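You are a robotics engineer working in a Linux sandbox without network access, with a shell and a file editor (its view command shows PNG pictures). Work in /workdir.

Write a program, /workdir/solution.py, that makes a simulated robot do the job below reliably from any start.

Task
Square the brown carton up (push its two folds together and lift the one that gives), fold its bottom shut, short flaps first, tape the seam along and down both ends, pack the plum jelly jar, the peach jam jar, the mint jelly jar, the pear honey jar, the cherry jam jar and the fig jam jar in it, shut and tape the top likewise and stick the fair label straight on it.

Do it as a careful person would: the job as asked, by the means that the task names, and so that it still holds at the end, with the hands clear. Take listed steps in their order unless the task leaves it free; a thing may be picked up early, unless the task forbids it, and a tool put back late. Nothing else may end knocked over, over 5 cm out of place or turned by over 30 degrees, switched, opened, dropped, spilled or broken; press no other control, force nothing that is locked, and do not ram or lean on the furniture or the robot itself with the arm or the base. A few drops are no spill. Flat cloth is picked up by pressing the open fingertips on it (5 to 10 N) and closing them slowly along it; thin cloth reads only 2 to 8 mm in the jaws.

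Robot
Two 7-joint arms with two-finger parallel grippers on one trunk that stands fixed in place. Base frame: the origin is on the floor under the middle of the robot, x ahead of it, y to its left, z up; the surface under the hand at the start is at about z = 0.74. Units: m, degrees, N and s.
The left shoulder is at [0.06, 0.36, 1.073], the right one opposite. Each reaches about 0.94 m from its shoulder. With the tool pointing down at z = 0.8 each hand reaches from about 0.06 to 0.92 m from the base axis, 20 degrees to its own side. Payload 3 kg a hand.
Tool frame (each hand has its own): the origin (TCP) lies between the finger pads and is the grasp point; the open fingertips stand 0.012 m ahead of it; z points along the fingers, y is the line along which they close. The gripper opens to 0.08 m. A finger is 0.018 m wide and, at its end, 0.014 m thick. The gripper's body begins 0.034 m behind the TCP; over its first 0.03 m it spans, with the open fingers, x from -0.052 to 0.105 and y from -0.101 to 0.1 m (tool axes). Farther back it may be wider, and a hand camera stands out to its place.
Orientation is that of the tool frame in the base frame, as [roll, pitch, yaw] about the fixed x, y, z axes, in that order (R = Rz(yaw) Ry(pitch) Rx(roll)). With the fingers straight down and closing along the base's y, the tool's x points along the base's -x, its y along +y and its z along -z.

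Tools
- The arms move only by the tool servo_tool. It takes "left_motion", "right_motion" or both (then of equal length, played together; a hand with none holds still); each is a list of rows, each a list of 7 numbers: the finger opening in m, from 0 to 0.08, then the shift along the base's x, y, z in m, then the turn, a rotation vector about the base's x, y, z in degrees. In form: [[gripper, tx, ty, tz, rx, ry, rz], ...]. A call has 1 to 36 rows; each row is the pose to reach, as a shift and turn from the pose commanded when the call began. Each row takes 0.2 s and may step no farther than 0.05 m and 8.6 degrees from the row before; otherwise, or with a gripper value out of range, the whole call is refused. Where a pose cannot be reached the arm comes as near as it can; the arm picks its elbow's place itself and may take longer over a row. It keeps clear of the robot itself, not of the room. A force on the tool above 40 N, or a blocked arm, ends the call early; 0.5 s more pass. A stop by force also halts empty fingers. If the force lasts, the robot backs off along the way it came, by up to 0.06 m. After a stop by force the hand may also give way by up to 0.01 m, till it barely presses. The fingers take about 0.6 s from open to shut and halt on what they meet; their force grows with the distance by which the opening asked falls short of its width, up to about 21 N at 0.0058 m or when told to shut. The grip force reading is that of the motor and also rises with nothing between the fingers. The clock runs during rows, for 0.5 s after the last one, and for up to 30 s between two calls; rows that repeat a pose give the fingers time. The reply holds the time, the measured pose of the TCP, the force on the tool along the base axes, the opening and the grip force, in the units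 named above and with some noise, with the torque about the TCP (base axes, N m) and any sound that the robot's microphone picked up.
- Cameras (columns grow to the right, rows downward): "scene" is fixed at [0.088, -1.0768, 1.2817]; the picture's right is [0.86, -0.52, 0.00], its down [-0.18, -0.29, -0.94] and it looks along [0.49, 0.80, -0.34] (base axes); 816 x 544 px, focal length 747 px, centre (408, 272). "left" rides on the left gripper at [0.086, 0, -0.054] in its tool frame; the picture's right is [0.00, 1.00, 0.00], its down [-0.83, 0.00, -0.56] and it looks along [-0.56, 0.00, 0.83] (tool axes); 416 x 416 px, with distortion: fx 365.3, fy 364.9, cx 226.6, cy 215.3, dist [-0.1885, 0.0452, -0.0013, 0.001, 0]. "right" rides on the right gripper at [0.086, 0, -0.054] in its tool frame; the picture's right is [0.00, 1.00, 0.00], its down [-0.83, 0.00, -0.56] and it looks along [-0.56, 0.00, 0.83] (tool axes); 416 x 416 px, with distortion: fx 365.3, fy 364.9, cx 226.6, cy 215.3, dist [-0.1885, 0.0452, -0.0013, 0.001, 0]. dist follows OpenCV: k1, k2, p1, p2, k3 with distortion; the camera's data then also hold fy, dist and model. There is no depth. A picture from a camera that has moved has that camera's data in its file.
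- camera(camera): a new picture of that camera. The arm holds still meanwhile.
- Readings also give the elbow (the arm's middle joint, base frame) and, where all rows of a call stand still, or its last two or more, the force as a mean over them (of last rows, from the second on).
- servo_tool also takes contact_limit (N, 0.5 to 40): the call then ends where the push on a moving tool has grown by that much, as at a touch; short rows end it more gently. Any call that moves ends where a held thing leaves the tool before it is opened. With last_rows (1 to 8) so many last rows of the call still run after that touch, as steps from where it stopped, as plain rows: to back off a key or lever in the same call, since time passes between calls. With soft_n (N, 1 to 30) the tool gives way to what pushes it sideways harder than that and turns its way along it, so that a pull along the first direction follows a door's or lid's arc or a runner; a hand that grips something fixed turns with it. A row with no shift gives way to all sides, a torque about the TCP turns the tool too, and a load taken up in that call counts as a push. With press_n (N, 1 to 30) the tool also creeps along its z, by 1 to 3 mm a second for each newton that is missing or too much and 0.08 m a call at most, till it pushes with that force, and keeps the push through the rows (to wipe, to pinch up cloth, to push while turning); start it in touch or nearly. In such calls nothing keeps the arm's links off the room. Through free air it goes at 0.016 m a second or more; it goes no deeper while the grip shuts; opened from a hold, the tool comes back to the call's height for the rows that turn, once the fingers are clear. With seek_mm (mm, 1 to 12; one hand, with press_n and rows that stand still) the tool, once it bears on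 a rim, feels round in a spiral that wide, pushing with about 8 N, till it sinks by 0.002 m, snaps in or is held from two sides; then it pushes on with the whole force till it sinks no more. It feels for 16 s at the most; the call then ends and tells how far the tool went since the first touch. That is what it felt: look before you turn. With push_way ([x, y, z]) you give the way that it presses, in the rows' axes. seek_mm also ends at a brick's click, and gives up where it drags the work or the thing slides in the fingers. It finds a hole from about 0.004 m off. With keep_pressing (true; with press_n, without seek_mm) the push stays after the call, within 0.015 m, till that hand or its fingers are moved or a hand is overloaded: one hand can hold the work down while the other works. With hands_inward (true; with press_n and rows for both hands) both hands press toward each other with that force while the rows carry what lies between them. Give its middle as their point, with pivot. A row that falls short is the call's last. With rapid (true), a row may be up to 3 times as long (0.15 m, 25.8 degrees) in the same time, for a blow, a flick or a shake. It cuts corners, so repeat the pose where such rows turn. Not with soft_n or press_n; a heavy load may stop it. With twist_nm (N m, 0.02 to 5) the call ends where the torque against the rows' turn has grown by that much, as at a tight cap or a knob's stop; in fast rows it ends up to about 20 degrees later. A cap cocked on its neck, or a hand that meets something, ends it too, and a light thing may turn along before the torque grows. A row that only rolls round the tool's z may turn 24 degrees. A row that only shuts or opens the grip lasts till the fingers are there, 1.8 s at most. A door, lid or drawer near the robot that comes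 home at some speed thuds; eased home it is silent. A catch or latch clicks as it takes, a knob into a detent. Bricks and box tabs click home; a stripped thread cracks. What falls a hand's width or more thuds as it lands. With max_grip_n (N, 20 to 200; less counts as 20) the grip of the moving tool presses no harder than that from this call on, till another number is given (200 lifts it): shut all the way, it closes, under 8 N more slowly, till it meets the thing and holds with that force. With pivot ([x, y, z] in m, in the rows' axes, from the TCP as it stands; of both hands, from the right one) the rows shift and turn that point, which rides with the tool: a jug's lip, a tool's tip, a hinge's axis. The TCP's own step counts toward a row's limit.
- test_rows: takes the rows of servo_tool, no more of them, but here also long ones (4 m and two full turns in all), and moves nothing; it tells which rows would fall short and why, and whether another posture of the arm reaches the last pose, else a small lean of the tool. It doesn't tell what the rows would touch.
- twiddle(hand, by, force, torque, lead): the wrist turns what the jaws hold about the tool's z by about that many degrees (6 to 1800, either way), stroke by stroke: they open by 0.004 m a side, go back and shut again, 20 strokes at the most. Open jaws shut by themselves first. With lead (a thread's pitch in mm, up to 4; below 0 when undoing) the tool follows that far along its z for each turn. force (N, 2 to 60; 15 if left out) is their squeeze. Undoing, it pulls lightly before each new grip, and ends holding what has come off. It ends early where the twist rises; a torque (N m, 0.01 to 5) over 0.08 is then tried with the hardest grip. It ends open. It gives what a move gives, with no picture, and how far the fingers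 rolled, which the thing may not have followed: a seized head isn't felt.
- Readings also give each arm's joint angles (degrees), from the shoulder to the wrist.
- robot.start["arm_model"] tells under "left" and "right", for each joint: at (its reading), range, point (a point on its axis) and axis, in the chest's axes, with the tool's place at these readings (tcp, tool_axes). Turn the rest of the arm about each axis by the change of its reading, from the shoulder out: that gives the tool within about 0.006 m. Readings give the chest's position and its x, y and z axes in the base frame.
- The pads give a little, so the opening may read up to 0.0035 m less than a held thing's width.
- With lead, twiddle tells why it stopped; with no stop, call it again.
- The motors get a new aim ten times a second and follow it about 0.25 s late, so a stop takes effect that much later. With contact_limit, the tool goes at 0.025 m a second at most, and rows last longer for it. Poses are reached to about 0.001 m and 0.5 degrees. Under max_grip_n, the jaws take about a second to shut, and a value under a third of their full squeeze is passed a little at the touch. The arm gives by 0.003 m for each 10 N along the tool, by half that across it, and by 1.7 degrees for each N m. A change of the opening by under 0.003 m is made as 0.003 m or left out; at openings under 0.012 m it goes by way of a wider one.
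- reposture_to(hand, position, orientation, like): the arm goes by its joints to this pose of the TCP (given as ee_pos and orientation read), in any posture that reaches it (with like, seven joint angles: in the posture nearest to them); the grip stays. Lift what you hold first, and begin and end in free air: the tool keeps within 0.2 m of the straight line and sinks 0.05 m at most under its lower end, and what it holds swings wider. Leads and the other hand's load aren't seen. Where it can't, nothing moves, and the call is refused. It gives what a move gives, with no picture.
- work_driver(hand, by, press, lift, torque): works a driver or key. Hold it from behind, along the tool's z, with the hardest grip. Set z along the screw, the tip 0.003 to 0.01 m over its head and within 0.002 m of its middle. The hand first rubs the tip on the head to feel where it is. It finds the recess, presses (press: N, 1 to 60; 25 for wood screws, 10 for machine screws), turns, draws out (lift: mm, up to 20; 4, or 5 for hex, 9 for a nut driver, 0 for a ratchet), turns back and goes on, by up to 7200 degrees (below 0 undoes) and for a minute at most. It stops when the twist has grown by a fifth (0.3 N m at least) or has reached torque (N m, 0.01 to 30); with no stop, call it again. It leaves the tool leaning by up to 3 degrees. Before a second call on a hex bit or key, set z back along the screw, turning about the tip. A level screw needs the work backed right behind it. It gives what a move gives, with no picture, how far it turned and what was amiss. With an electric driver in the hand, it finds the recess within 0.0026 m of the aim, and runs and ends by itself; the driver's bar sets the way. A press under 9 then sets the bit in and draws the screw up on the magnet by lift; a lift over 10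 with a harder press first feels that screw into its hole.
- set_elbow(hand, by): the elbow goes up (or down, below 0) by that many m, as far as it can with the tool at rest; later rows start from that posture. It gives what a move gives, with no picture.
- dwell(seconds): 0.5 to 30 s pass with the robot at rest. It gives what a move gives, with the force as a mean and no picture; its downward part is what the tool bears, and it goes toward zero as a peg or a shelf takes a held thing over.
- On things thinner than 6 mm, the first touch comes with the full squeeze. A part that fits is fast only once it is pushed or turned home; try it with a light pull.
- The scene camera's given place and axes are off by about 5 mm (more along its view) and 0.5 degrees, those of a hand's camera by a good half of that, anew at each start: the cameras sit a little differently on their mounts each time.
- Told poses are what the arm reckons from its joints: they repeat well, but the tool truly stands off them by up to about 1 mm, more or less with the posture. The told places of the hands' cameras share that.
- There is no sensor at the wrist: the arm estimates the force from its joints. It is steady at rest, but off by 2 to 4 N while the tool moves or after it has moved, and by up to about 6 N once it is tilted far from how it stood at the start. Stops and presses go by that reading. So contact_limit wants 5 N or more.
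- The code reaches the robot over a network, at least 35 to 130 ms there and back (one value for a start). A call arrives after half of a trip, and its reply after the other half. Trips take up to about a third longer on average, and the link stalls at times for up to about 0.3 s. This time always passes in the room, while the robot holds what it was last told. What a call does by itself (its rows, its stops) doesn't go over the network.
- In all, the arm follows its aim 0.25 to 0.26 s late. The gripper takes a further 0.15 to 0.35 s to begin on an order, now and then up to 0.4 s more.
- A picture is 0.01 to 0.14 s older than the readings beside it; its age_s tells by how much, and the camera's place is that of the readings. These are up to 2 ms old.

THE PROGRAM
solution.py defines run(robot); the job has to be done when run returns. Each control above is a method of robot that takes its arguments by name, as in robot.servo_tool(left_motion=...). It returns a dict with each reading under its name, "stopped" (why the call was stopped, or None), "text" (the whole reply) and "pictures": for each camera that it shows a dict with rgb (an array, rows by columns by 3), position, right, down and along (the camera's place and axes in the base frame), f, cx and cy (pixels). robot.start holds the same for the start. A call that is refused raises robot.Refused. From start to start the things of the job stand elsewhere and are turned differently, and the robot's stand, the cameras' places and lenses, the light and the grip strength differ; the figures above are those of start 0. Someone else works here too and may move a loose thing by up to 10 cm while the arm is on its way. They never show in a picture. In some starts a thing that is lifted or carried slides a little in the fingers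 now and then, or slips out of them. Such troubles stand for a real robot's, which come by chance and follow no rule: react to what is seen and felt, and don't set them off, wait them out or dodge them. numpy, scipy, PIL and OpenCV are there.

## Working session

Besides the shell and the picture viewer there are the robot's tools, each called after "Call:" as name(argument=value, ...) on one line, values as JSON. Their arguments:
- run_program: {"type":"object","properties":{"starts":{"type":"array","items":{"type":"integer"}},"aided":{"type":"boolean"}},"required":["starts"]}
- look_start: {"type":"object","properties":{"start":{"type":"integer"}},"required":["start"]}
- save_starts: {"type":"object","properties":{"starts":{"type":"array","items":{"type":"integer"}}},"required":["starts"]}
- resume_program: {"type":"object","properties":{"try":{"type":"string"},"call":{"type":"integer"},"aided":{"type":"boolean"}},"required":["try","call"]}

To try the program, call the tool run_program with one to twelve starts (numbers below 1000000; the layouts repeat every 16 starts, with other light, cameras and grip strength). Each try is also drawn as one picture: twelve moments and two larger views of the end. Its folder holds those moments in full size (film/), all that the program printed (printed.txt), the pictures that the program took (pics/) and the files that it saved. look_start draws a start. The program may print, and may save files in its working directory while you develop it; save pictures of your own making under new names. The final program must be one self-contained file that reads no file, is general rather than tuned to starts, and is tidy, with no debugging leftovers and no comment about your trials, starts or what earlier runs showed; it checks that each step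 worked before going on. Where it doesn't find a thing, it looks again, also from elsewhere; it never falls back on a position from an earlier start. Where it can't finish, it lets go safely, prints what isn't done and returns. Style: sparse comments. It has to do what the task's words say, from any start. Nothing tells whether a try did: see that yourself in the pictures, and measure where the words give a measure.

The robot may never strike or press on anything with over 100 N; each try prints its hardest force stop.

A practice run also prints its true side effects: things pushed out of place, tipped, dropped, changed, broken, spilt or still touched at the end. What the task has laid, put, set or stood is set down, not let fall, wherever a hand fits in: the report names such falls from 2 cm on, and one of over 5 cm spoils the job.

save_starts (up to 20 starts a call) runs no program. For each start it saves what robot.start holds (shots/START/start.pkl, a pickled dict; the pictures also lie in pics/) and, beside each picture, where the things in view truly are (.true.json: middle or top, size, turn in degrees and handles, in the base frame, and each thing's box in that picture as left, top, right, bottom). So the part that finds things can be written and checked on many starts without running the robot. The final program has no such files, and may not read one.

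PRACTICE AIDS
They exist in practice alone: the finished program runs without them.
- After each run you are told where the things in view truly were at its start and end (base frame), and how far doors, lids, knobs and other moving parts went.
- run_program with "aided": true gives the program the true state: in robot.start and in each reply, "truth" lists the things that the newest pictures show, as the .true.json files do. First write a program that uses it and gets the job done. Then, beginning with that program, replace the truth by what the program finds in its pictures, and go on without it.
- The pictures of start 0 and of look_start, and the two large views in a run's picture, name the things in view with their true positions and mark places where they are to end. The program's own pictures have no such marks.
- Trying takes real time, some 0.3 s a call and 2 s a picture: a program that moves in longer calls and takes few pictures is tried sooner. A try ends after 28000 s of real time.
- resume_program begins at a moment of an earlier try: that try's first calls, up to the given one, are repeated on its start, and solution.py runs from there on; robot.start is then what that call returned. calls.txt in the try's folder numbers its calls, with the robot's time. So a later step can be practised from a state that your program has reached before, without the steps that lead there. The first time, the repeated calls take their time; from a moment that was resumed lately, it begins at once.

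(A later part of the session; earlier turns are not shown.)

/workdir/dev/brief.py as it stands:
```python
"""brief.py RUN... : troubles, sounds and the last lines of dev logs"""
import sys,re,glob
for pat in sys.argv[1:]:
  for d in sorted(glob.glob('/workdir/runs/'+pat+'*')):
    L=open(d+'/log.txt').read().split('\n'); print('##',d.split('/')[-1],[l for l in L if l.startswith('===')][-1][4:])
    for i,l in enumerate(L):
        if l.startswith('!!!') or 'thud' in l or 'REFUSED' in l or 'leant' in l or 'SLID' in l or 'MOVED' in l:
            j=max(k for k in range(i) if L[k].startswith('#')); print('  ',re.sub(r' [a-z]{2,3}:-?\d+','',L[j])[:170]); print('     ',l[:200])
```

Call:
run_program(starts=[32,33,34,35,36,37,38,39,40,41], aided=true)

```text
start 32: the program ran to its end; ended at 900 s after 513 calls; force stops 0; side effects: none; picture: runs/064_start32/film.png
truly, at the start (base frame, m): brown carton middle [0.719, 0.002, 0.742], turned -93.0 degrees; plum jelly jar middle [0.672, 0.185, 0.772], turned -42.0 degrees; brown carton inside top [0.679, 0.004, 0.816], turned -93.0 degrees; peach jam jar middle [0.769, 0.168, 0.772], turned -33.0 degrees; mint jelly jar middle [0.875, 0.124, 0.772], turned -79.0 degrees; pear honey jar middle [0.666, -0.368, 0.772], turned -82.0 degrees; cherry jam jar middle [0.765, -0.308, 0.772], turned -82.0 degrees; fig jam jar middle [0.758, -0.384, 0.772], turned -98.0 degrees; fair label middle [0.89, 0.277, 0.815], turned -66.0 degrees; brown carton right bottom flap middle [0.632, -0.172, 0.744], turned to -0.0 degrees (shut 90.0, open 0.0); brown carton back bottom flap middle [0.63, -0.139, 0.751], turned to 0.0 degrees (shut 90.0, open 0.0); brown carton right wall middle [0.71, -0.176, 0.744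], turned to 2.0 degrees (shut 90.0, open 0.0); brown carton back wall middle [0.712, -0.143, 0.751], turned to 178.0 degrees (shut 90.0, open 0.0); brown carton right top flap middle [0.789, -0.179, 0.744], turned to -0.0 degrees (shut 90.0, open 0.0); red tape gun middle [0.729, -0.516, 0.769], turned -7.0 degrees; brown carton left bottom flap middle [0.642, 0.038, 0.748], turned to 0.0 degrees (shut 90.0, open 0.0)
truly, at the end (base frame, m): brown carton middle [0.67, -0.173, 0.787], turned 173.0 degrees; fair label middle [0.681, -0.065, 0.835], turned -97.0 degrees; red tape gun middle [0.731, -0.518, 0.769], turned -7.0 degrees; brown carton front top flap middle [0.675, -0.136, 0.833], turned to 90.2 degrees (shut 90.0, open 0.0)
truly, parts that move: brown carton right bottom flap turns from 90 (shut) to 0 (open) degrees: -0 at the start, -0.6 to 155.3 on the way, 89.7 at the end; brown carton back bottom flap turns from 90 (shut) to 0 (open) degrees: 0 at the start, -2.4 to 90.4 on the way, 90 at the end; brown carton right wall turns from 90 (shut) to 0 (open) degrees: 2 at the start, 2 to 135 on the way, 87.4 at the end; brown carton back wall turns from 90 (shut) to 0 (open) degrees: 178 at the start, 45 to 178 on the way, 92.6 at the end; brown carton right top flap turns from 90 (shut) to 0 (open) degrees: -0 at the start, -109.4 to 95.6 on the way, 89.9 at the end; brown carton left bottom flap turns from 90 (shut) to 0 (open) degrees: 0 at the start, 0 to 154.2 on the way, 89.7 at the end; brown carton back top flap turns from 90 (shut) to 0 (open) degrees: 0 at the start, -115 to 90.3 on the way, 90.2 at the end; brown carton left wall turns from 90 (shut) to 0 (open) degrees: 2 at the start, 2 to 91.9 on the way, 87.4 at the end
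trouble 0: a jar isn't where it was
trouble 3: something is in the way

start 33: the program ran to its end; ended at 870 s after 472 calls; force stops 0; side effects: none; picture: runs/064_start33/film.png
truly, at the start (base frame, m): brown carton middle [0.713, -0.048, 0.742], turned -100.0 degrees; plum jelly jar middle [0.63, 0.162, 0.772], turned -56.0 degrees; brown carton inside top [0.674, -0.041, 0.816], turned -100.0 degrees; peach jam jar middle [0.731, 0.165, 0.772], turned -32.0 degrees; mint jelly jar middle [0.911, 0.106, 0.772], turned -48.0 degrees; pear honey jar middle [0.666, -0.329, 0.772], turned -147.0 degrees; cherry jam jar middle [0.75, -0.342, 0.772], turned -90.0 degrees; fig jam jar middle [0.853, -0.341, 0.772], turned -105.0 degrees; fair label middle [0.645, 0.315, 0.815], turned -107.0 degrees; label feeder middle [0.677, 0.305, 0.777], turned -107.0 degrees; brown carton back bottom flap middle [0.606, -0.176, 0.751], turned to 0.0 degrees (shut 90.0, open 0.0); brown carton right bottom flap middle [0.605, -0.209, 0.744], turned to -0.0 degrees (shut 90.0, open 0.0); brown carton back wall middle [0.688, -0.19, 0.751], turned to 178.0 degrees (shut 90.0, open 0.0); brown carton left bottom flap middle [0.641, -0.002, 0.748], turned to 0.0 degrees (shut 90.0, open 0.0); brown carton front bottom flap middle [0.631, -0.034, 0.742], turned to 0.0 degrees (shut 90.0, open 0.0); brown carton back top flap middle [0.769, -0.205, 0.751], turned to 0.0 degrees (shut 90.0, open 0.0)
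truly, at the end (base frame, m): brown carton middle [0.664, -0.17, 0.787], turned 172.0 degrees; fair label middle [0.677, -0.063, 0.835], turned -98.0 degrees; label feeder middle [0.677, 0.305, 0.777], turned -107.0 degrees; brown carton front top flap middle [0.67, -0.134, 0.833], turned to 90.2 degrees (shut 90.0, open 0.0); red tape gun middle [0.833, -0.5, 0.769], turned -15.0 degrees
truly, parts that move: brown carton back bottom flap turns from 90 (shut) to 0 (open) degrees: 0 at the start, -5.8 to 90.4 on the way, 90 at the end; brown carton right bottom flap turns from 90 (shut) to 0 (open) degrees: -0 at the start, -0 to 154.3 on the way, 89.7 at the end; brown carton back wall turns from 90 (shut) to 0 (open) degrees: 178 at the start, 45 to 178 on the way, 92.6 at the end; brown carton left bottom flap turns from 90 (shut) to 0 (open) degrees: 0 at the start, 0 to 157.4 on the way, 89.7 at the end; brown carton front bottom flap turns from 90 (shut) to 0 (open) degrees: 0 at the start, -2 to 90.4 on the way, 90.1 at the end; brown carton back top flap turns from 90 (shut) to 0 (open) degrees: 0 at the start, -115.5 to 90.3 on the way, 90.2 at the end; brown carton left wall turns from 90 (shut) to 0 (open) degrees: 2 at the start, 2 to 91.8 on the way, 87.4 at the end; brown carton left top flap turns from 90 (shut) to 0 (open) degrees: 0 at the start, -103.1 to 97.3 on the way, 89.9 at the end

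start 34: the program ran to its end; ended at 879 s after 467 calls; force stops 0; side effects: none; picture: runs/064_start34/film.png
truly, at the start (base frame, m): brown carton middle [0.685, -0.031, 0.742], turned -81.0 degrees; plum jelly jar middle [0.648, 0.153, 0.772], turned -34.0 degrees; brown carton inside top [0.646, -0.037, 0.816], turned -81.0 degrees; peach jam jar middle [0.764, 0.15, 0.772], turned -50.0 degrees; mint jelly jar middle [0.853, 0.153, 0.772], turned -96.0 degrees; pear honey jar middle [0.644, -0.349, 0.772], turned -134.0 degrees; cherry jam jar middle [0.747, -0.308, 0.772], turned -104.0 degrees; fig jam jar middle [0.859, -0.342, 0.772], turned -105.0 degrees; fair label middle [0.7, 0.273, 0.815], turned -69.0 degrees; label feeder middle [0.731, 0.285, 0.777], turned -69.0 degrees; brown carton back bottom flap middle [0.626, -0.187, 0.751], turned to 0.0 degrees (shut 90.0, open 0.0); brown carton right bottom flap middle [0.635, -0.218, 0.744], turned to -0.0 degrees (shut 90.0, open 0.0); brown carton back wall middle [0.708, -0.174, 0.751], turned to 178.0 degrees (shut 90.0, open 0.0); brown carton right wall middle [0.713, -0.206, 0.744], turned to 2.0 degrees (shut 90.0, open 0.0); brown carton back top flap middle [0.79, -0.161, 0.751], turned to 0.0 degrees (shut 90.0, open 0.0); brown carton left wall middle [0.68, 0.001, 0.748], turned to 2.0 degrees (shut 90.0, open 0.0)
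truly, at the end (base frame, m): brown carton middle [0.666, -0.171, 0.787], turned 171.0 degrees; fair label middle [0.681, -0.064, 0.835], turned -98.0 degrees; label feeder middle [0.731, 0.285, 0.777], turned -69.0 degrees; brown carton front top flap middle [0.672, -0.135, 0.833], turned to 90.2 degrees (shut 90.0, open 0.0); red tape gun middle [0.817, -0.484, 0.769], turned 4.0 degrees
truly, parts that move: brown carton back bottom flap turns from 90 (shut) to 0 (open) degrees: 0 at the start, -6.3 to 90.4 on the way, 90 at the end; brown carton right bottom flap turns from 90 (shut) to 0 (open) degrees: -0 at the start, -0 to 153.4 on the way, 89.7 at the end; brown carton back wall turns from 90 (shut) to 0 (open) degrees: 178 at the start, 45 to 178 on the way, 92.3 at the end; brown carton right wall turns from 90 (shut) to 0 (open) degrees: 2 at the start, 2 to 135 on the way, 87.7 at the end; brown carton back top flap turns from 90 (shut) to 0 (open) degrees: 0 at the start, -114.9 to 90.3 on the way, 90.2 at the end; brown carton left wall turns from 90 (shut) to 0 (open) degrees: 2 at the start, 2 to 91.9 on the way, 87.7 at the end; brown carton front bottom flap turns from 90 (shut) to 0 (open) degrees: 0 at the start, -1.5 to 90.5 on the way, 90.1 at the end; brown carton left bottom flap turns from 90 (shut) to 0 (open) degrees: 0 at the start, 0 to 157.5 on the way, 89.7 at the end

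start 35: the program ran to its end; ended at 871 s after 463 calls; force stops 0; side effects: none; picture: runs/064_start35/film.png
truly, at the start (base frame, m): brown carton middle [0.739, -0.021, 0.742], turned -103.0 degrees; plum jelly jar middle [0.649, 0.18, 0.772], turned -40.0 degrees; brown carton inside top [0.701, -0.012, 0.816], turned -103.0 degrees; peach jam jar middle [0.764, 0.143, 0.772], turned -53.0 degrees; mint jelly jar middle [0.873, 0.166, 0.772], turned -63.0 degrees; pear honey jar middle [0.631, -0.362, 0.772], turned -118.0 degrees; cherry jam jar middle [0.754, -0.315, 0.772], turned -97.0 degrees; fig jam jar middle [0.876, -0.304, 0.772], turned -99.0 degrees; fair label middle [0.773, 0.3, 0.815], turned -62.0 degrees; brown carton right bottom flap middle [0.622, -0.176, 0.744], turned to -0.0 degrees (shut 90.0, open 0.0); brown carton back bottom flap middle [0.626, -0.143, 0.751], turned to 0.0 degrees (shut 90.0, open 0.0); brown carton back wall middle [0.706, -0.162, 0.751], turned to 178.0 degrees (shut 90.0, open 0.0); label feeder middle [0.802, 0.315, 0.777], turned -62.0 degrees; brown carton left bottom flap middle [0.67, 0.028, 0.748], turned to 0.0 degrees (shut 90.0, open 0.0); brown carton left wall middle [0.747, 0.01, 0.748], turned to 2.0 degrees (shut 90.0, open 0.0); brown carton front bottom flap middle [0.659, -0.002, 0.742], turned to 0.0 degrees (shut 90.0, open 0.0)
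truly, at the end (base frame, m): brown carton middle [0.661, -0.169, 0.787], turned 171.0 degrees; fair label middle [0.675, -0.061, 0.835], turned -99.0 degrees; label feeder middle [0.802, 0.315, 0.777], turned -62.0 degrees; brown carton front top flap middle [0.667, -0.133, 0.833], turned to 90.2 degrees (shut 90.0, open 0.0); red tape gun middle [0.822, -0.505, 0.769], turned -10.0 degrees
truly, parts that move: brown carton right bottom flap turns from 90 (shut) to 0 (open) degrees: -0 at the start, -0 to 153.3 on the way, 89.8 at the end; brown carton back bottom flap turns from 90 (shut) to 0 (open) degrees: 0 at the start, -5.9 to 90.4 on the way, 90 at the end; brown carton back wall turns from 90 (shut) to 0 (open) degrees: 178 at the start, 45 to 178 on the way, 92.6 at the end; brown carton left bottom flap turns from 90 (shut) to 0 (open) degrees: 0 at the start, 0 to 155.9 on the way, 89.7 at the end; brown carton left wall turns from 90 (shut) to 0 (open) degrees: 2 at the start, 2 to 91.9 on the way, 87.4 at the end; brown carton front bottom flap turns from 90 (shut) to 0 (open) degrees: 0 at the start, -1.5 to 90.4 on the way, 90 at the end; brown carton back top flap turns from 90 (shut) to 0 (open) degrees: 0 at the start, -115.5 to 90.3 on the way, 90.2 at the end; brown carton left top flap turns from 90 (shut) to 0 (open) degrees: 0 at the start, -104 to 96.9 on the way, 89.9 at the end

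start 36: the program ran to its end; ended at 862 s after 467 calls; force stops 0; side effects: none; picture: runs/064_start36/film.png
truly, at the start (base frame, m): brown carton middle [0.756, -0.048, 0.742], turned -83.0 degrees; plum jelly jar middle [0.643, 0.13, 0.772], turned -72.0 degrees; brown carton inside top [0.717, -0.053, 0.816], turned -83.0 degrees; peach jam jar middle [0.735, 0.136, 0.772], turned -49.0 degrees; mint jelly jar middle [0.846, 0.131, 0.772], turned -64.0 degrees; pear honey jar middle [0.632, -0.333, 0.772], turned -85.0 degrees; cherry jam jar middle [0.734, -0.339, 0.772], turned -129.0 degrees; fig jam jar middle [0.84, -0.372, 0.772], turned -98.0 degrees; fair label middle [0.774, 0.278, 0.815], turned -71.0 degrees; brown carton back bottom flap middle [0.692, -0.202, 0.751], turned to 0.0 degrees (shut 90.0, open 0.0); brown carton right bottom flap middle [0.7, -0.234, 0.744], turned to -0.0 degrees (shut 90.0, open 0.0); brown carton front bottom flap middle [0.674, -0.058, 0.742], turned to 0.0 degrees (shut 90.0, open 0.0); brown carton back wall middle [0.774, -0.191, 0.751], turned to 178.0 degrees (shut 90.0, open 0.0); brown carton left bottom flap middle [0.674, -0.025, 0.748], turned to 0.0 degrees (shut 90.0, open 0.0); brown carton left wall middle [0.752, -0.015, 0.748], turned to 2.0 degrees (shut 90.0, open 0.0); brown carton back top flap middle [0.856, -0.181, 0.751], turned to 0.0 degrees (shut 90.0, open 0.0)
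truly, at the end (base frame, m): brown carton middle [0.668, -0.172, 0.787], turned 172.0 degrees; fair label middle [0.682, -0.065, 0.835], turned -99.0 degrees; red tape gun middle [0.761, -0.495, 0.769], turned 0.0 degrees; label feeder middle [0.805, 0.289, 0.777], turned -71.0 degrees; brown carton front top flap middle [0.674, -0.136, 0.833], turned to 90.2 degrees (shut 90.0, open 0.0)
truly, parts that move: brown carton back bottom flap turns from 90 (shut) to 0 (open) degrees: 0 at the start, -4.9 to 90.4 on the way, 90 at the end; brown carton right bottom flap turns from 90 (shut) to 0 (open) degrees: -0 at the start, -0 to 155.4 on the way, 89.8 at the end; brown carton front bottom flap turns from 90 (shut) to 0 (open) degrees: 0 at the start, -1.4 to 90.4 on the way, 90 at the end; brown carton back wall turns from 90 (shut) to 0 (open) degrees: 178 at the start, 45 to 178 on the way, 92.6 at the end; brown carton left bottom flap turns from 90 (shut) to 0 (open) degrees: 0 at the start, 0 to 155.2 on the way, 89.7 at the end; brown carton left wall turns from 90 (shut) to 0 (open) degrees: 2 at the start, 2 to 91.9 on the way, 87.4 at the end; brown carton back top flap turns from 90 (shut) to 0 (open) degrees: 0 at the start, -114.4 to 90.3 on the way, 90.2 at the end; brown carton left top flap turns from 90 (shut) to 0 (open) degrees: 0 at the start, -105.5 to 96.9 on the way, 89.9 at the end

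start 37: the program ran to its end; ended at 873 s after 464 calls; force stops 0; side effects: none; picture: runs/064_start37/film.png
truly, at the start (base frame, m): brown carton middle [0.68, -0.084, 0.742], turned -64.0 degrees; plum jelly jar middle [0.613, 0.165, 0.772], turned -62.0 degrees; brown carton inside top [0.645, -0.101, 0.816], turned -64.0 degrees; peach jam jar middle [0.698, 0.151, 0.772], turned -18.0 degrees; mint jelly jar middle [0.903, 0.121, 0.772], turned -97.0 degrees; pear honey jar middle [0.609, -0.306, 0.772], turned -130.0 degrees; cherry jam jar middle [0.739, -0.365, 0.772], turned -91.0 degrees; fig jam jar middle [0.857, -0.365, 0.772], turned -139.0 degrees; fair label middle [0.878, 0.289, 0.815], turned -111.0 degrees; brown carton back bottom flap middle [0.669, -0.25, 0.751], turned to 0.0 degrees (shut 90.0, open 0.0); brown carton front bottom flap middle [0.606, -0.119, 0.742], turned to 0.0 degrees (shut 90.0, open 0.0); brown carton left bottom flap middle [0.595, -0.088, 0.748], turned to 0.0 degrees (shut 90.0, open 0.0); brown carton left wall middle [0.666, -0.054, 0.748], turned to 2.0 degrees (shut 90.0, open 0.0); brown carton left top flap middle [0.737, -0.02, 0.748], turned to 0.0 degrees (shut 90.0, open 0.0); brown carton right bottom flap middle [0.686, -0.278, 0.744], turned to -0.0 degrees (shut 90.0, open 0.0); brown carton back wall middle [0.743, -0.214, 0.751], turned to 178.0 degrees (shut 90.0, open 0.0)
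truly, at the end (base frame, m): brown carton middle [0.67, -0.173, 0.787], turned 172.0 degrees; fair label middle [0.681, -0.066, 0.835], turned -98.0 degrees; brown carton front top flap middle [0.675, -0.136, 0.833], turned to 90.2 degrees (shut 90.0, open 0.0); red tape gun middle [0.836, -0.493, 0.769], turned -2.0 degrees
truly, parts that move: brown carton back bottom flap turns from 90 (shut) to 0 (open) degrees: 0 at the start, -5.7 to 90.5 on the way, 90 at the end; brown carton front bottom flap turns from 90 (shut) to 0 (open) degrees: 0 at the start, -1.3 to 90.4 on the way, 90.1 at the end; brown carton left bottom flap turns from 90 (shut) to 0 (open) degrees: 0 at the start, 0 to 153.3 on the way, 89.7 at the end; brown carton left wall turns from 90 (shut) to 0 (open) degrees: 2 at the start, 2 to 91.9 on the way, 87.3 at the end; brown carton left top flap turns from 90 (shut) to 0 (open) degrees: 0 at the start, -104.2 to 96.9 on the way, 89.9 at the end; brown carton right bottom flap turns from 90 (shut) to 0 (open) degrees: -0 at the start, -0.1 to 155.7 on the way, 89.7 at the end; brown carton back wall turns from 90 (shut) to 0 (open) degrees: 178 at the start, 45 to 178 on the way, 92.7 at the end; brown carton front top flap turns from 90 (shut) to 0 (open) degrees: 0 at the start, -114.1 to 90.3 on the way, 90.2 at the end

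start 38: the program ran to its end; ended at 982 s after 525 calls; force stops 0; side effects: none; picture: runs/064_start38/film.png
truly, at the start (base frame, m): brown carton middle [0.735, -0.015, 0.742], turned -110.0 degrees; plum jelly jar middle [0.659, 0.165, 0.772], turned -35.0 degrees; brown carton inside top [0.698, -0.001, 0.816], turned -110.0 degrees; peach jam jar middle [0.758, 0.156, 0.772], turned -46.0 degrees; mint jelly jar middle [0.859, 0.127, 0.772], turned -89.0 degrees; pear honey jar middle [0.667, -0.365, 0.772], turned -140.0 degrees; cherry jam jar middle [0.748, -0.321, 0.772], turned -87.0 degrees; fig jam jar middle [0.861, -0.343, 0.772], turned -101.0 degrees; fair label middle [0.795, 0.289, 0.815], turned -72.0 degrees; brown carton right wall middle [0.674, -0.181, 0.744], turned to 2.0 degrees (shut 90.0, open 0.0); brown carton back wall middle [0.685, -0.151, 0.751], turned to 178.0 degrees (shut 90.0, open 0.0); brown carton right top flap middle [0.748, -0.209, 0.744], turned to -0.0 degrees (shut 90.0, open 0.0); brown carton right bottom flap middle [0.6, -0.154, 0.744], turned to -0.0 degrees (shut 90.0, open 0.0); brown carton back top flap middle [0.763, -0.179, 0.751], turned to 0.0 degrees (shut 90.0, open 0.0); brown carton back bottom flap middle [0.608, -0.122, 0.751], turned to 0.0 degrees (shut 90.0, open 0.0); label feeder middle [0.827, 0.3, 0.777], turned -72.0 degrees
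truly, at the end (base frame, m): brown carton middle [0.669, -0.172, 0.787], turned 172.0 degrees; fair label middle [0.682, -0.065, 0.835], turned -98.0 degrees; label feeder middle [0.827, 0.3, 0.777], turned -72.0 degrees; brown carton front top flap middle [0.674, -0.135, 0.833], turned to 90.2 degrees (shut 90.0, open 0.0); red tape gun middle [0.825, -0.513, 0.769], turned -4.0 degrees
truly, parts that move: brown carton right wall turns from 90 (shut) to 0 (open) degrees: 2 at the start, 2 to 134.9 on the way, 87.4 at the end; brown carton back wall turns from 90 (shut) to 0 (open) degrees: 178 at the start, 45.1 to 178 on the way, 92.6 at the end; brown carton right top flap turns from 90 (shut) to 0 (open) degrees: -0 at the start, -110.7 to 95.1 on the way, 89.9 at the end; brown carton right bottom flap turns from 90 (shut) to 0 (open) degrees: -0 at the start, -0 to 154.5 on the way, 89.7 at the end; brown carton back top flap turns from 90 (shut) to 0 (open) degrees: 0 at the start, -114.9 to 90.4 on the way, 90.2 at the end; brown carton back bottom flap turns from 90 (shut) to 0 (open) degrees: 0 at the start, -5.2 to 90.5 on the way, 90 at the end; brown carton front top flap turns from 90 (shut) to 0 (open) degrees: 0 at the start, -114 to 90.3 on the way, 90.2 at the end; brown carton left bottom flap turns from 90 (shut) to 0 (open) degrees: 0 at the start, 0 to 151.4 on the way, 89.7 at the end
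trouble 6: stopped in row 15 (right hand): the held thing left the tool; the commanded pose is now the measured

start 39: the program ran to its end; ended at 869 s after 464 calls; force stops 0; side effects: none; picture: runs/064_start39/film.png
truly, at the start (base frame, m): brown carton middle [0.726, -0.035, 0.742], turned -90.0 degrees; plum jelly jar middle [0.649, 0.132, 0.772], turned -65.0 degrees; brown carton inside top [0.686, -0.035, 0.816], turned -90.0 degrees; peach jam jar middle [0.741, 0.133, 0.772], turned -45.0 degrees; mint jelly jar middle [0.841, 0.149, 0.772], turned -67.0 degrees; pear honey jar middle [0.606, -0.353, 0.772], turned -117.0 degrees; cherry jam jar middle [0.748, -0.326, 0.772], turned -94.0 degrees; fig jam jar middle [0.886, -0.322, 0.772], turned -131.0 degrees; fair label middle [0.809, 0.292, 0.815], turned -66.0 degrees; brown carton back bottom flap middle [0.643, -0.18, 0.751], turned to 0.0 degrees (shut 90.0, open 0.0); brown carton right bottom flap middle [0.647, -0.213, 0.744], turned to -0.0 degrees (shut 90.0, open 0.0); brown carton left bottom flap middle [0.647, -0.002, 0.748], turned to 0.0 degrees (shut 90.0, open 0.0); brown carton back wall middle [0.726, -0.18, 0.751], turned to 178.0 degrees (shut 90.0, open 0.0); brown carton front bottom flap middle [0.643, -0.035, 0.742], turned to 0.0 degrees (shut 90.0, open 0.0); brown carton left wall middle [0.726, -0.003, 0.748], turned to 2.0 degrees (shut 90.0, open 0.0); brown carton right wall middle [0.725, -0.213, 0.744], turned to 2.0 degrees (shut 90.0, open 0.0)
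truly, at the end (base frame, m): brown carton middle [0.664, -0.172, 0.787], turned 172.0 degrees; fair label middle [0.675, -0.063, 0.835], turned -98.0 degrees; label feeder middle [0.839, 0.305, 0.777], turned -66.0 degrees; brown carton front top flap middle [0.669, -0.135, 0.833], turned to 90.2 degrees (shut 90.0, open 0.0); red tape gun middle [0.841, -0.505, 0.769], turned 16.0 degrees
truly, parts that move: brown carton back bottom flap turns from 90 (shut) to 0 (open) degrees: 0 at the start, -6.1 to 90.5 on the way, 90 at the end; brown carton right bottom flap turns from 90 (shut) to 0 (open) degrees: -0 at the start, -0 to 156.1 on the way, 89.7 at the end; brown carton left bottom flap turns from 90 (shut) to 0 (open) degrees: 0 at the start, 0 to 156.1 on the way, 89.7 at the end; brown carton back wall turns from 90 (shut) to 0 (open) degrees: 178 at the start, 45.1 to 178 on the way, 92.6 at the end; brown carton front bottom flap turns from 90 (shut) to 0 (open) degrees: 0 at the start, -1.9 to 90.4 on the way, 90.1 at the end; brown carton left wall turns from 90 (shut) to 0 (open) degrees: 2 at the start, 2 to 91.6 on the way, 87.4 at the end; brown carton right wall turns from 90 (shut) to 0 (open) degrees: 2 at the start, 2 to 134.9 on the way, 87.4 at the end; brown carton right top flap turns from 90 (shut) to 0 (open) degrees: -0 at the start, -113.2 to 97.5 on the way, 89.9 at the end

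start 40: the program ran to its end; ended at 510 s after 324 calls; force stops 4, the hardest at 53 N; side effects: fair carton back bottom is still touched; fair carton front bottom is still touched; fair gun is still touched; picture: runs/064_start40/film.png
truly, at the start (base frame, m): brown carton middle [0.712, -0.067, 0.742], turned -79.0 degrees; plum jelly jar middle [0.632, 0.163, 0.772], turned -55.0 degrees; brown carton inside top [0.673, -0.075, 0.816], turned -79.0 degrees; peach jam jar middle [0.744, 0.148, 0.772], turned -56.0 degrees; mint jelly jar middle [0.852, 0.136, 0.772], turned -85.0 degrees; pear honey jar middle [0.655, -0.356, 0.772], turned -138.0 degrees; cherry jam jar middle [0.755, -0.353, 0.772], turned -88.0 degrees; fig jam jar middle [0.898, -0.348, 0.772], turned -107.0 degrees; fair label middle [0.762, 0.269, 0.815], turned -70.0 degrees; label feeder middle [0.793, 0.28, 0.777], turned -70.0 degrees; brown carton back bottom flap middle [0.658, -0.225, 0.751], turned to 0.0 degrees (shut 90.0, open 0.0); brown carton right bottom flap middle [0.668, -0.256, 0.744], turned to -0.0 degrees (shut 90.0, open 0.0); brown carton front bottom flap middle [0.631, -0.083, 0.742], turned to 0.0 degrees (shut 90.0, open 0.0); brown carton left bottom flap middle [0.628, -0.05, 0.748], turned to 0.0 degrees (shut 90.0, open 0.0); brown carton back wall middle [0.739, -0.209, 0.751], turned to 178.0 degrees (shut 90.0, open 0.0); brown carton right wall middle [0.745, -0.242, 0.744], turned to 2.0 degrees (shut 90.0, open 0.0)
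truly, at the end (base frame, m): brown carton middle [0.64, -0.174, 0.859], turned -10.0 degrees; plum jelly jar middle [0.761, 0.52, 0.772], turned -35.0 degrees; brown carton inside top [0.653, -0.101, 0.899], turned -10.0 degrees; peach jam jar middle [0.68, 0.52, 0.772], turned -11.0 degrees; mint jelly jar middle [0.6, 0.52, 0.772], turned -69.0 degrees; pear honey jar middle [0.744, -0.721, 0.772], turned -138.0 degrees; cherry jam jar middle [0.67, -0.721, 0.772], turned -88.0 degrees; fair label middle [0.762, 0.269, 0.815], turned -70.0 degrees; brown carton left bottom flap middle [0.587, -0.09, 0.898], turned to 94.2 degrees (shut 90.0, open 0.0); brown carton left wall middle [0.551, -0.082, 0.859], turned to 87.8 degrees (shut 90.0, open 0.0); red tape gun middle [0.747, -0.559, 0.769], turned -2.0 degrees; brown carton front bottom flap middle [0.646, -0.138, 0.907], turned to 87.5 degrees (shut 90.0, open 0.0); brown carton back bottom flap middle [0.665, -0.065, 0.906], turned to 87.8 degrees (shut 90.0, open 0.0); brown carton back wall middle [0.672, -0.029, 0.859], turned to 92.2 degrees (shut 90.0, open 0.0); brown carton left top flap middle [0.551, -0.082, 0.78], turned to 0.1 degrees (shut 90.0, open 0.0); brown carton right bottom flap middle [0.725, -0.113, 0.899], turned to 93.7 degrees (shut 90.0, open 0.0)
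truly, parts that move: brown carton back bottom flap turns from 90 (shut) to 0 (open) degrees: 0 at the start, -6.2 to 90.6 on the way, 87.8 at the end; brown carton right bottom flap turns from 90 (shut) to 0 (open) degrees: -0 at the start, -0 to 155.7 on the way, 93.7 at the end; brown carton front bottom flap turns from 90 (shut) to 0 (open) degrees: 0 at the start, -1.5 to 90.6 on the way, 87.5 at the end; brown carton left bottom flap turns from 90 (shut) to 0 (open) degrees: 0 at the start, 0 to 156.4 on the way, 94.2 at the end; brown carton back wall turns from 90 (shut) to 0 (open) degrees: 178 at the start, 45 to 178 on the way, 92.2 at the end; brown carton right wall turns from 90 (shut) to 0 (open) degrees: 2 at the start, 2 to 135 on the way, 87.9 at the end; brown carton left wall turns from 90 (shut) to 0 (open) degrees: 2 at the start, 2 to 91.9 on the way, 87.8 at the end; brown carton left top flap turns from 90 (shut) to 0 (open) degrees: 0 at the start, 0 to 0.1 on the way, 0.1 at the end
trouble 0: stopped in row 3 (left hand): the held thing left the tool; the commanded pose is now the measured o
trouble 5: stopped in row 13 (left hand): the force on the tool changed by as much as was asked (hand on the ot
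trouble 6: stopped in row 6 (right hand): the held thing left the tool; the commanded pose is now the measured 
trouble 6: stopped in row 4 (right hand): the force on the tool passed its limit at 53 N (the readings are from
trouble 6: stopped in row 4 (right hand): the force on the tool passed its limit at 43 N (the readings are from
trouble 6: stopped in row 4 (right hand): the force on the tool passed its limit at 45 N (the readings are from
trouble 6: stopped in row 4 (right hand): the force on the tool passed its limit at 41 N (the readings are from

start 41: the program ran to its end; ended at 860 s after 474 calls; force stops 0; side effects: none; picture: runs/064_start41/film.png
truly, at the start (base frame, m): brown carton middle [0.75, -0.028, 0.742], turned -90.0 degrees; plum jelly jar middle [0.68, 0.143, 0.772], turned -65.0 degrees; brown carton inside top [0.71, -0.028, 0.816], turned -90.0 degrees; peach jam jar middle [0.766, 0.143, 0.772], turned -52.0 degrees; mint jelly jar middle [0.852, 0.143, 0.772], turned -74.0 degrees; pear honey jar middle [0.68, -0.343, 0.772], turned -120.0 degrees; cherry jam jar middle [0.766, -0.343, 0.772], turned -102.0 degrees; fig jam jar middle [0.852, -0.343, 0.772], turned -115.0 degrees; fair label middle [0.778, 0.27, 0.815], turned -90.0 degrees; brown carton left bottom flap middle [0.671, 0.005, 0.748], turned to 0.0 degrees (shut 90.0, open 0.0); brown carton front bottom flap middle [0.667, -0.028, 0.742], turned to 0.0 degrees (shut 90.0, open 0.0); brown carton left wall middle [0.75, 0.005, 0.748], turned to 2.0 degrees (shut 90.0, open 0.0); label feeder middle [0.811, 0.27, 0.777], turned -90.0 degrees; brown carton left top flap middle [0.829, 0.005, 0.748], turned to 0.0 degrees (shut 90.0, open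 0.0); brown carton front top flap middle [0.833, -0.028, 0.742], turned to 0.0 degrees (shut 90.0, open 0.0); brown carton back bottom flap middle [0.667, -0.173, 0.751], turned to 0.0 degrees (shut 90.0, open 0.0)
truly, at the end (base frame, m): brown carton middle [0.664, -0.173, 0.787], turned 172.0 degrees; fair label middle [0.676, -0.066, 0.835], turned -98.0 degrees; red tape gun middle [0.769, -0.476, 0.769], turned -1.0 degrees; label feeder middle [0.811, 0.27, 0.777], turned -90.0 degrees; brown carton front top flap middle [0.669, -0.136, 0.833], turned to 90.2 degrees (shut 90.0, open 0.0)
truly, parts that move: brown carton left bottom flap turns from 90 (shut) to 0 (open) degrees: 0 at the start, 0 to 153.6 on the way, 89.7 at the end; brown carton front bottom flap turns from 90 (shut) to 0 (open) degrees: 0 at the start, -1.5 to 90.4 on the way, 90.1 at the end; brown carton left wall turns from 90 (shut) to 0 (open) degrees: 2 at the start, 2 to 91.9 on the way, 87.4 at the end; brown carton left top flap turns from 90 (shut) to 0 (open) degrees: 0 at the start, -105.4 to 97.3 on the way, 89.9 at the end; brown carton front top flap turns from 90 (shut) to 0 (open) degrees: 0 at the start, -114.8 to 90.3 on the way, 90.2 at the end; brown carton back bottom flap turns from 90 (shut) to 0 (open) degrees: 0 at the start, -6.2 to 90.5 on the way, 90 at the end; brown carton right bottom flap turns from 90 (shut) to 0 (open) degrees: -0 at the start, -0 to 155.9 on the way, 89.7 at the end; brown carton back wall turns from 90 (shut) to 0 (open) degrees: 178 at the start, 45 to 178 on the way, 92.6 at the end
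trouble 6: stopped in row 15 (right hand): the held thing left the tool; the commanded pose is now the measured
```

```bash
cd /workdir; python dev/brief.py 064 | cut -c1-190
```

```text
## 064_start32 STEP 13 end, after call 513, real 1754 s
   #20 23s take_jar:854<park_jars:880 | l [0.768,0.169,0.865] F[0,0,-2] o0.0739 m52/2  C[0.719,0.002,0.742] -93.0/0
          MOVED peach jam jar [0.769 0.168 0.772] -> [0.813 0.196 0.773] -33.0 0
   #20 23s take_jar:854<park_jars:880 | l [0.768,0.169,0.865] F[0,0,-2] o0.0739 m52/2  C[0.719,0.002,0.742] -93.0/0
      !!! TROUBLE in making room round the carton: a jar isn't where it was
   #22 24s wait:541<let_go:760 | l [0.768,0.169,0.865] F[0,0,-2] o0.0739 m52/2 | r [0.6,-0.35,1.16] F[0,1,0] o0.0800 m64/4  C[0.719,0.002,0.742] -93.0/0
          MOVED peach jam jar [0.813 0.196 0.773] -> [0.827 0.205 0.772] -31.0 0
   #161 246s lower:524<set_down:779 | l [0.697,-0.025,0.991] F[-1,-1,-1] o0.0027 m49/4  C[0.669,-0.174,0.869] -8.0/90
      !!! TROUBLE in standing it bottom up: something is in the way
## 064_start33 STEP 13 end, after call 472, real 1723 s
   #199 334s press_until:1139<lay_tape:1176 | r [0.771,-0.111,1.044] F[6,3,-5] o0.0227 m62/2  C[0.658,-0.171,0.86] -10.0/90
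          SLID red tape gun [ 2.2  2.1 -0.1]
   #203 342s lay_tape:1179<tape:1163 | r [0.788,-0.112,1.101] F[0,4,-4] o0.0219 m55/7  C[0.659,-0.171,0.859] -10.0/90
          SLID red tape gun [-2.6 -1.8  0.4]
## 064_start34 STEP 13 end, after call 467, real 1822 s
## 064_start35 STEP 13 end, after call 463, real 1722 s
   #340 615s put_down:775<pack:913 | r [0.729,-0.076,0.886] F[-1,-1,-2] o0.0506 m49/2  C[0.66,-0.17,0.787] 171.0/90
          SLID cherry jam jar [-0.4  0.6  3.3]
## 064_start36 STEP 13 end, after call 467, real 1759 s
## 064_start37 STEP 13 end, after call 464, real 1707 s
## 064_start38 STEP 13 end, after call 525, real 1989 s
   #200 337s lay_tape:1178<tape:1163 | r [0.755,-0.108,1.076] F[6,2,-10] o0.0241 m65/2  C[0.659,-0.17,0.859] -10.0/90
          SLID red tape gun [ 1.   3.1 -1. ]
   #201 341s lay_tape:1179<tape:1163 | r [0.789,-0.114,1.102] F[2,2,-4] o0.0220 m54/7  C[0.66,-0.17,0.859] -10.0/90
          SLID red tape gun [-2.8 -3.6  1.3]
   #217 382s put_down:775<lay_tape:1203 | r [0.784,-0.527,1.0] F[0,-1,-1] o0.0000 m65/4  C[0.668,-0.169,0.859] -7.0/90
          MOVED red tape gun [ 0.533 -0.411  1.118] -> [ 0.837 -0.549  0.77 ] -17.0 1
   #217 382s put_down:775<lay_tape:1203 | r [0.784,-0.527,1.0] F[0,-1,-1] o0.0000 m65/4  C[0.668,-0.169,0.859] -7.0/90
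          TEXT heard: thud
   #217 382s put_down:775<lay_tape:1203 | r [0.784,-0.527,1.0] F[0,-1,-1] o0.0000 m65/4  C[0.668,-0.169,0.859] -7.0/90
      !!! TROUBLE in taping the bottom: stopped in row 15 (right hand): the held thing left the tool; the commanded pose is now the measured one
   #399 720s put_down:775<pack:913 | r [0.736,-0.078,0.885] F[-2,0,-2] o0.0514 m48/2  C[0.669,-0.171,0.787] 172.0/90
          SLID cherry jam jar [ 0.4 -0.1  5.1]
   #472 872s press_until:1139<lay_tape:1199 | r [0.476,-0.065,0.952] F[1,3,-8] o0.0227 m24/4  C[0.669,-0.172,0.787] 172.0/90
          SLID red tape gun [-1.  -3.1 -0.2]
## 064_start39 STEP 13 end, after call 464, real 1810 s
## 064_start40 STEP 6 taping the bottom, after call 211, real 618 s
   #25 33s park_jars:881 | l [0.742,0.148,0.898] F[1,1,0] o0.0000 m58/2  C[0.712,-0.067,0.742] -79.0/0
      !!! TROUBLE in making room round the carton: stopped in row 3 (left hand): the held thing left the tool; the commanded pose is now the measured one
   #191 323s fold_long:1046 | l [0.68,-0.069,0.941] F[1,3,2] o0.0595 m54/2 | r [0.669,-0.128,0.941] F[-2,-3,0] o0.0598 m62/4  C[0.659,-0.171,0.859] -10.0/90
      !!! TROUBLE in folding the long bottom flaps: stopped in row 13 (left hand): the force on the tool changed by as much as was asked (hand on the other arm); the commanded pose now lies 
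   #228 382s take_gun:1133<lay_tape:1172 | r [0.71,-0.529,0.905] F[-2,0,0] o0.0000 m58/6  C[0.655,-0.179,0.859] -10.0/90
      !!! TROUBLE in taping the bottom: stopped in row 6 (right hand): the held thing left the tool; the commanded pose is now the measured one
   #235 392s reposture:545<attempt:750 | l [0.58,0.32,1.1] F[1,-2,0] o0.0516 m53/4 q[-12,-6,16,121,2,65,3]  C[0.651,-0.178,0.859] -10.0/90
          MOVED red tape gun [ 0.749 -0.523  0.769] -> [ 0.735 -0.552  0.769] -3.0 0
   #253 414s take_gun:1127<lay_tape:1172 | r [0.699,-0.542,0.801] F[0,0,2] o0.0396 m46/6  C[0.652,-0.178,0.859] -10.0/90
      !!! TROUBLE in taping the bottom: stopped in row 4 (right hand): the force on the tool passed its limit at 53 N (the readings are from after the stop); the commanded pose is now the me
   #278 447s take_gun:1127<lay_tape:1172 | r [0.7,-0.537,0.801] F[0,1,2] o0.0396 m47/6  C[0.649,-0.178,0.859] -9.0/90
      !!! TROUBLE in taping the bottom: stopped in row 4 (right hand): the force on the tool passed its limit at 43 N (the readings are from after the stop); the commanded pose is now the me
   #300 477s take_gun:1126<lay_tape:1172 | r [0.702,-0.537,0.8] F[0,-2,12] o0.0398 m47/6  C[0.644,-0.176,0.859] -10.0/90
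          MOVED red tape gun [ 0.735 -0.552  0.769] -> [ 0.742 -0.556  0.769] -2.0 1
   #301 478s take_gun:1127<lay_tape:1172 | r [0.704,-0.536,0.8] F[-2,2,8] o0.0396 m47/6  C[0.644,-0.177,0.859] -10.0/90
      !!! TROUBLE in taping the bottom: stopped in row 4 (right hand): the force on the tool passed its limit at 45 N (the readings are from after the stop); the commanded pose is now the me
   #324 510s take_gun:1127<lay_tape:1172 | r [0.706,-0.539,0.8] F[-2,0,2] o0.0396 m48/6  C[0.64,-0.174,0.859] -10.0/90
      !!! TROUBLE in taping the bottom: stopped in row 4 (right hand): the force on the tool passed its limit at 41 N (the readings are from after the stop); the commanded pose is now the me
## 064_start41 STEP 13 end, after call 474, real 1697 s
   #213 367s put_down:775<lay_tape:1203 | r [0.732,-0.491,0.984] F[0,-1,0] o0.0000 m63/2  C[0.663,-0.169,0.859] -7.0/90
          MOVED red tape gun [ 0.532 -0.411  1.121] -> [ 0.816 -0.546  0.77 ] -16.0 2
   #213 367s put_down:775<lay_tape:1203 | r [0.732,-0.491,0.984] F[0,-1,0] o0.0000 m63/2  C[0.663,-0.169,0.859] -7.0/90
          TEXT heard: thud
   #213 367s put_down:775<lay_tape:1203 | r [0.732,-0.491,0.984] F[0,-1,0] o0.0000 m63/2  C[0.663,-0.169,0.859] -7.0/90
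      !!! TROUBLE in taping the bottom: stopped in row 15 (right hand): the held thing left the tool; the commanded pose is now the measured one
```

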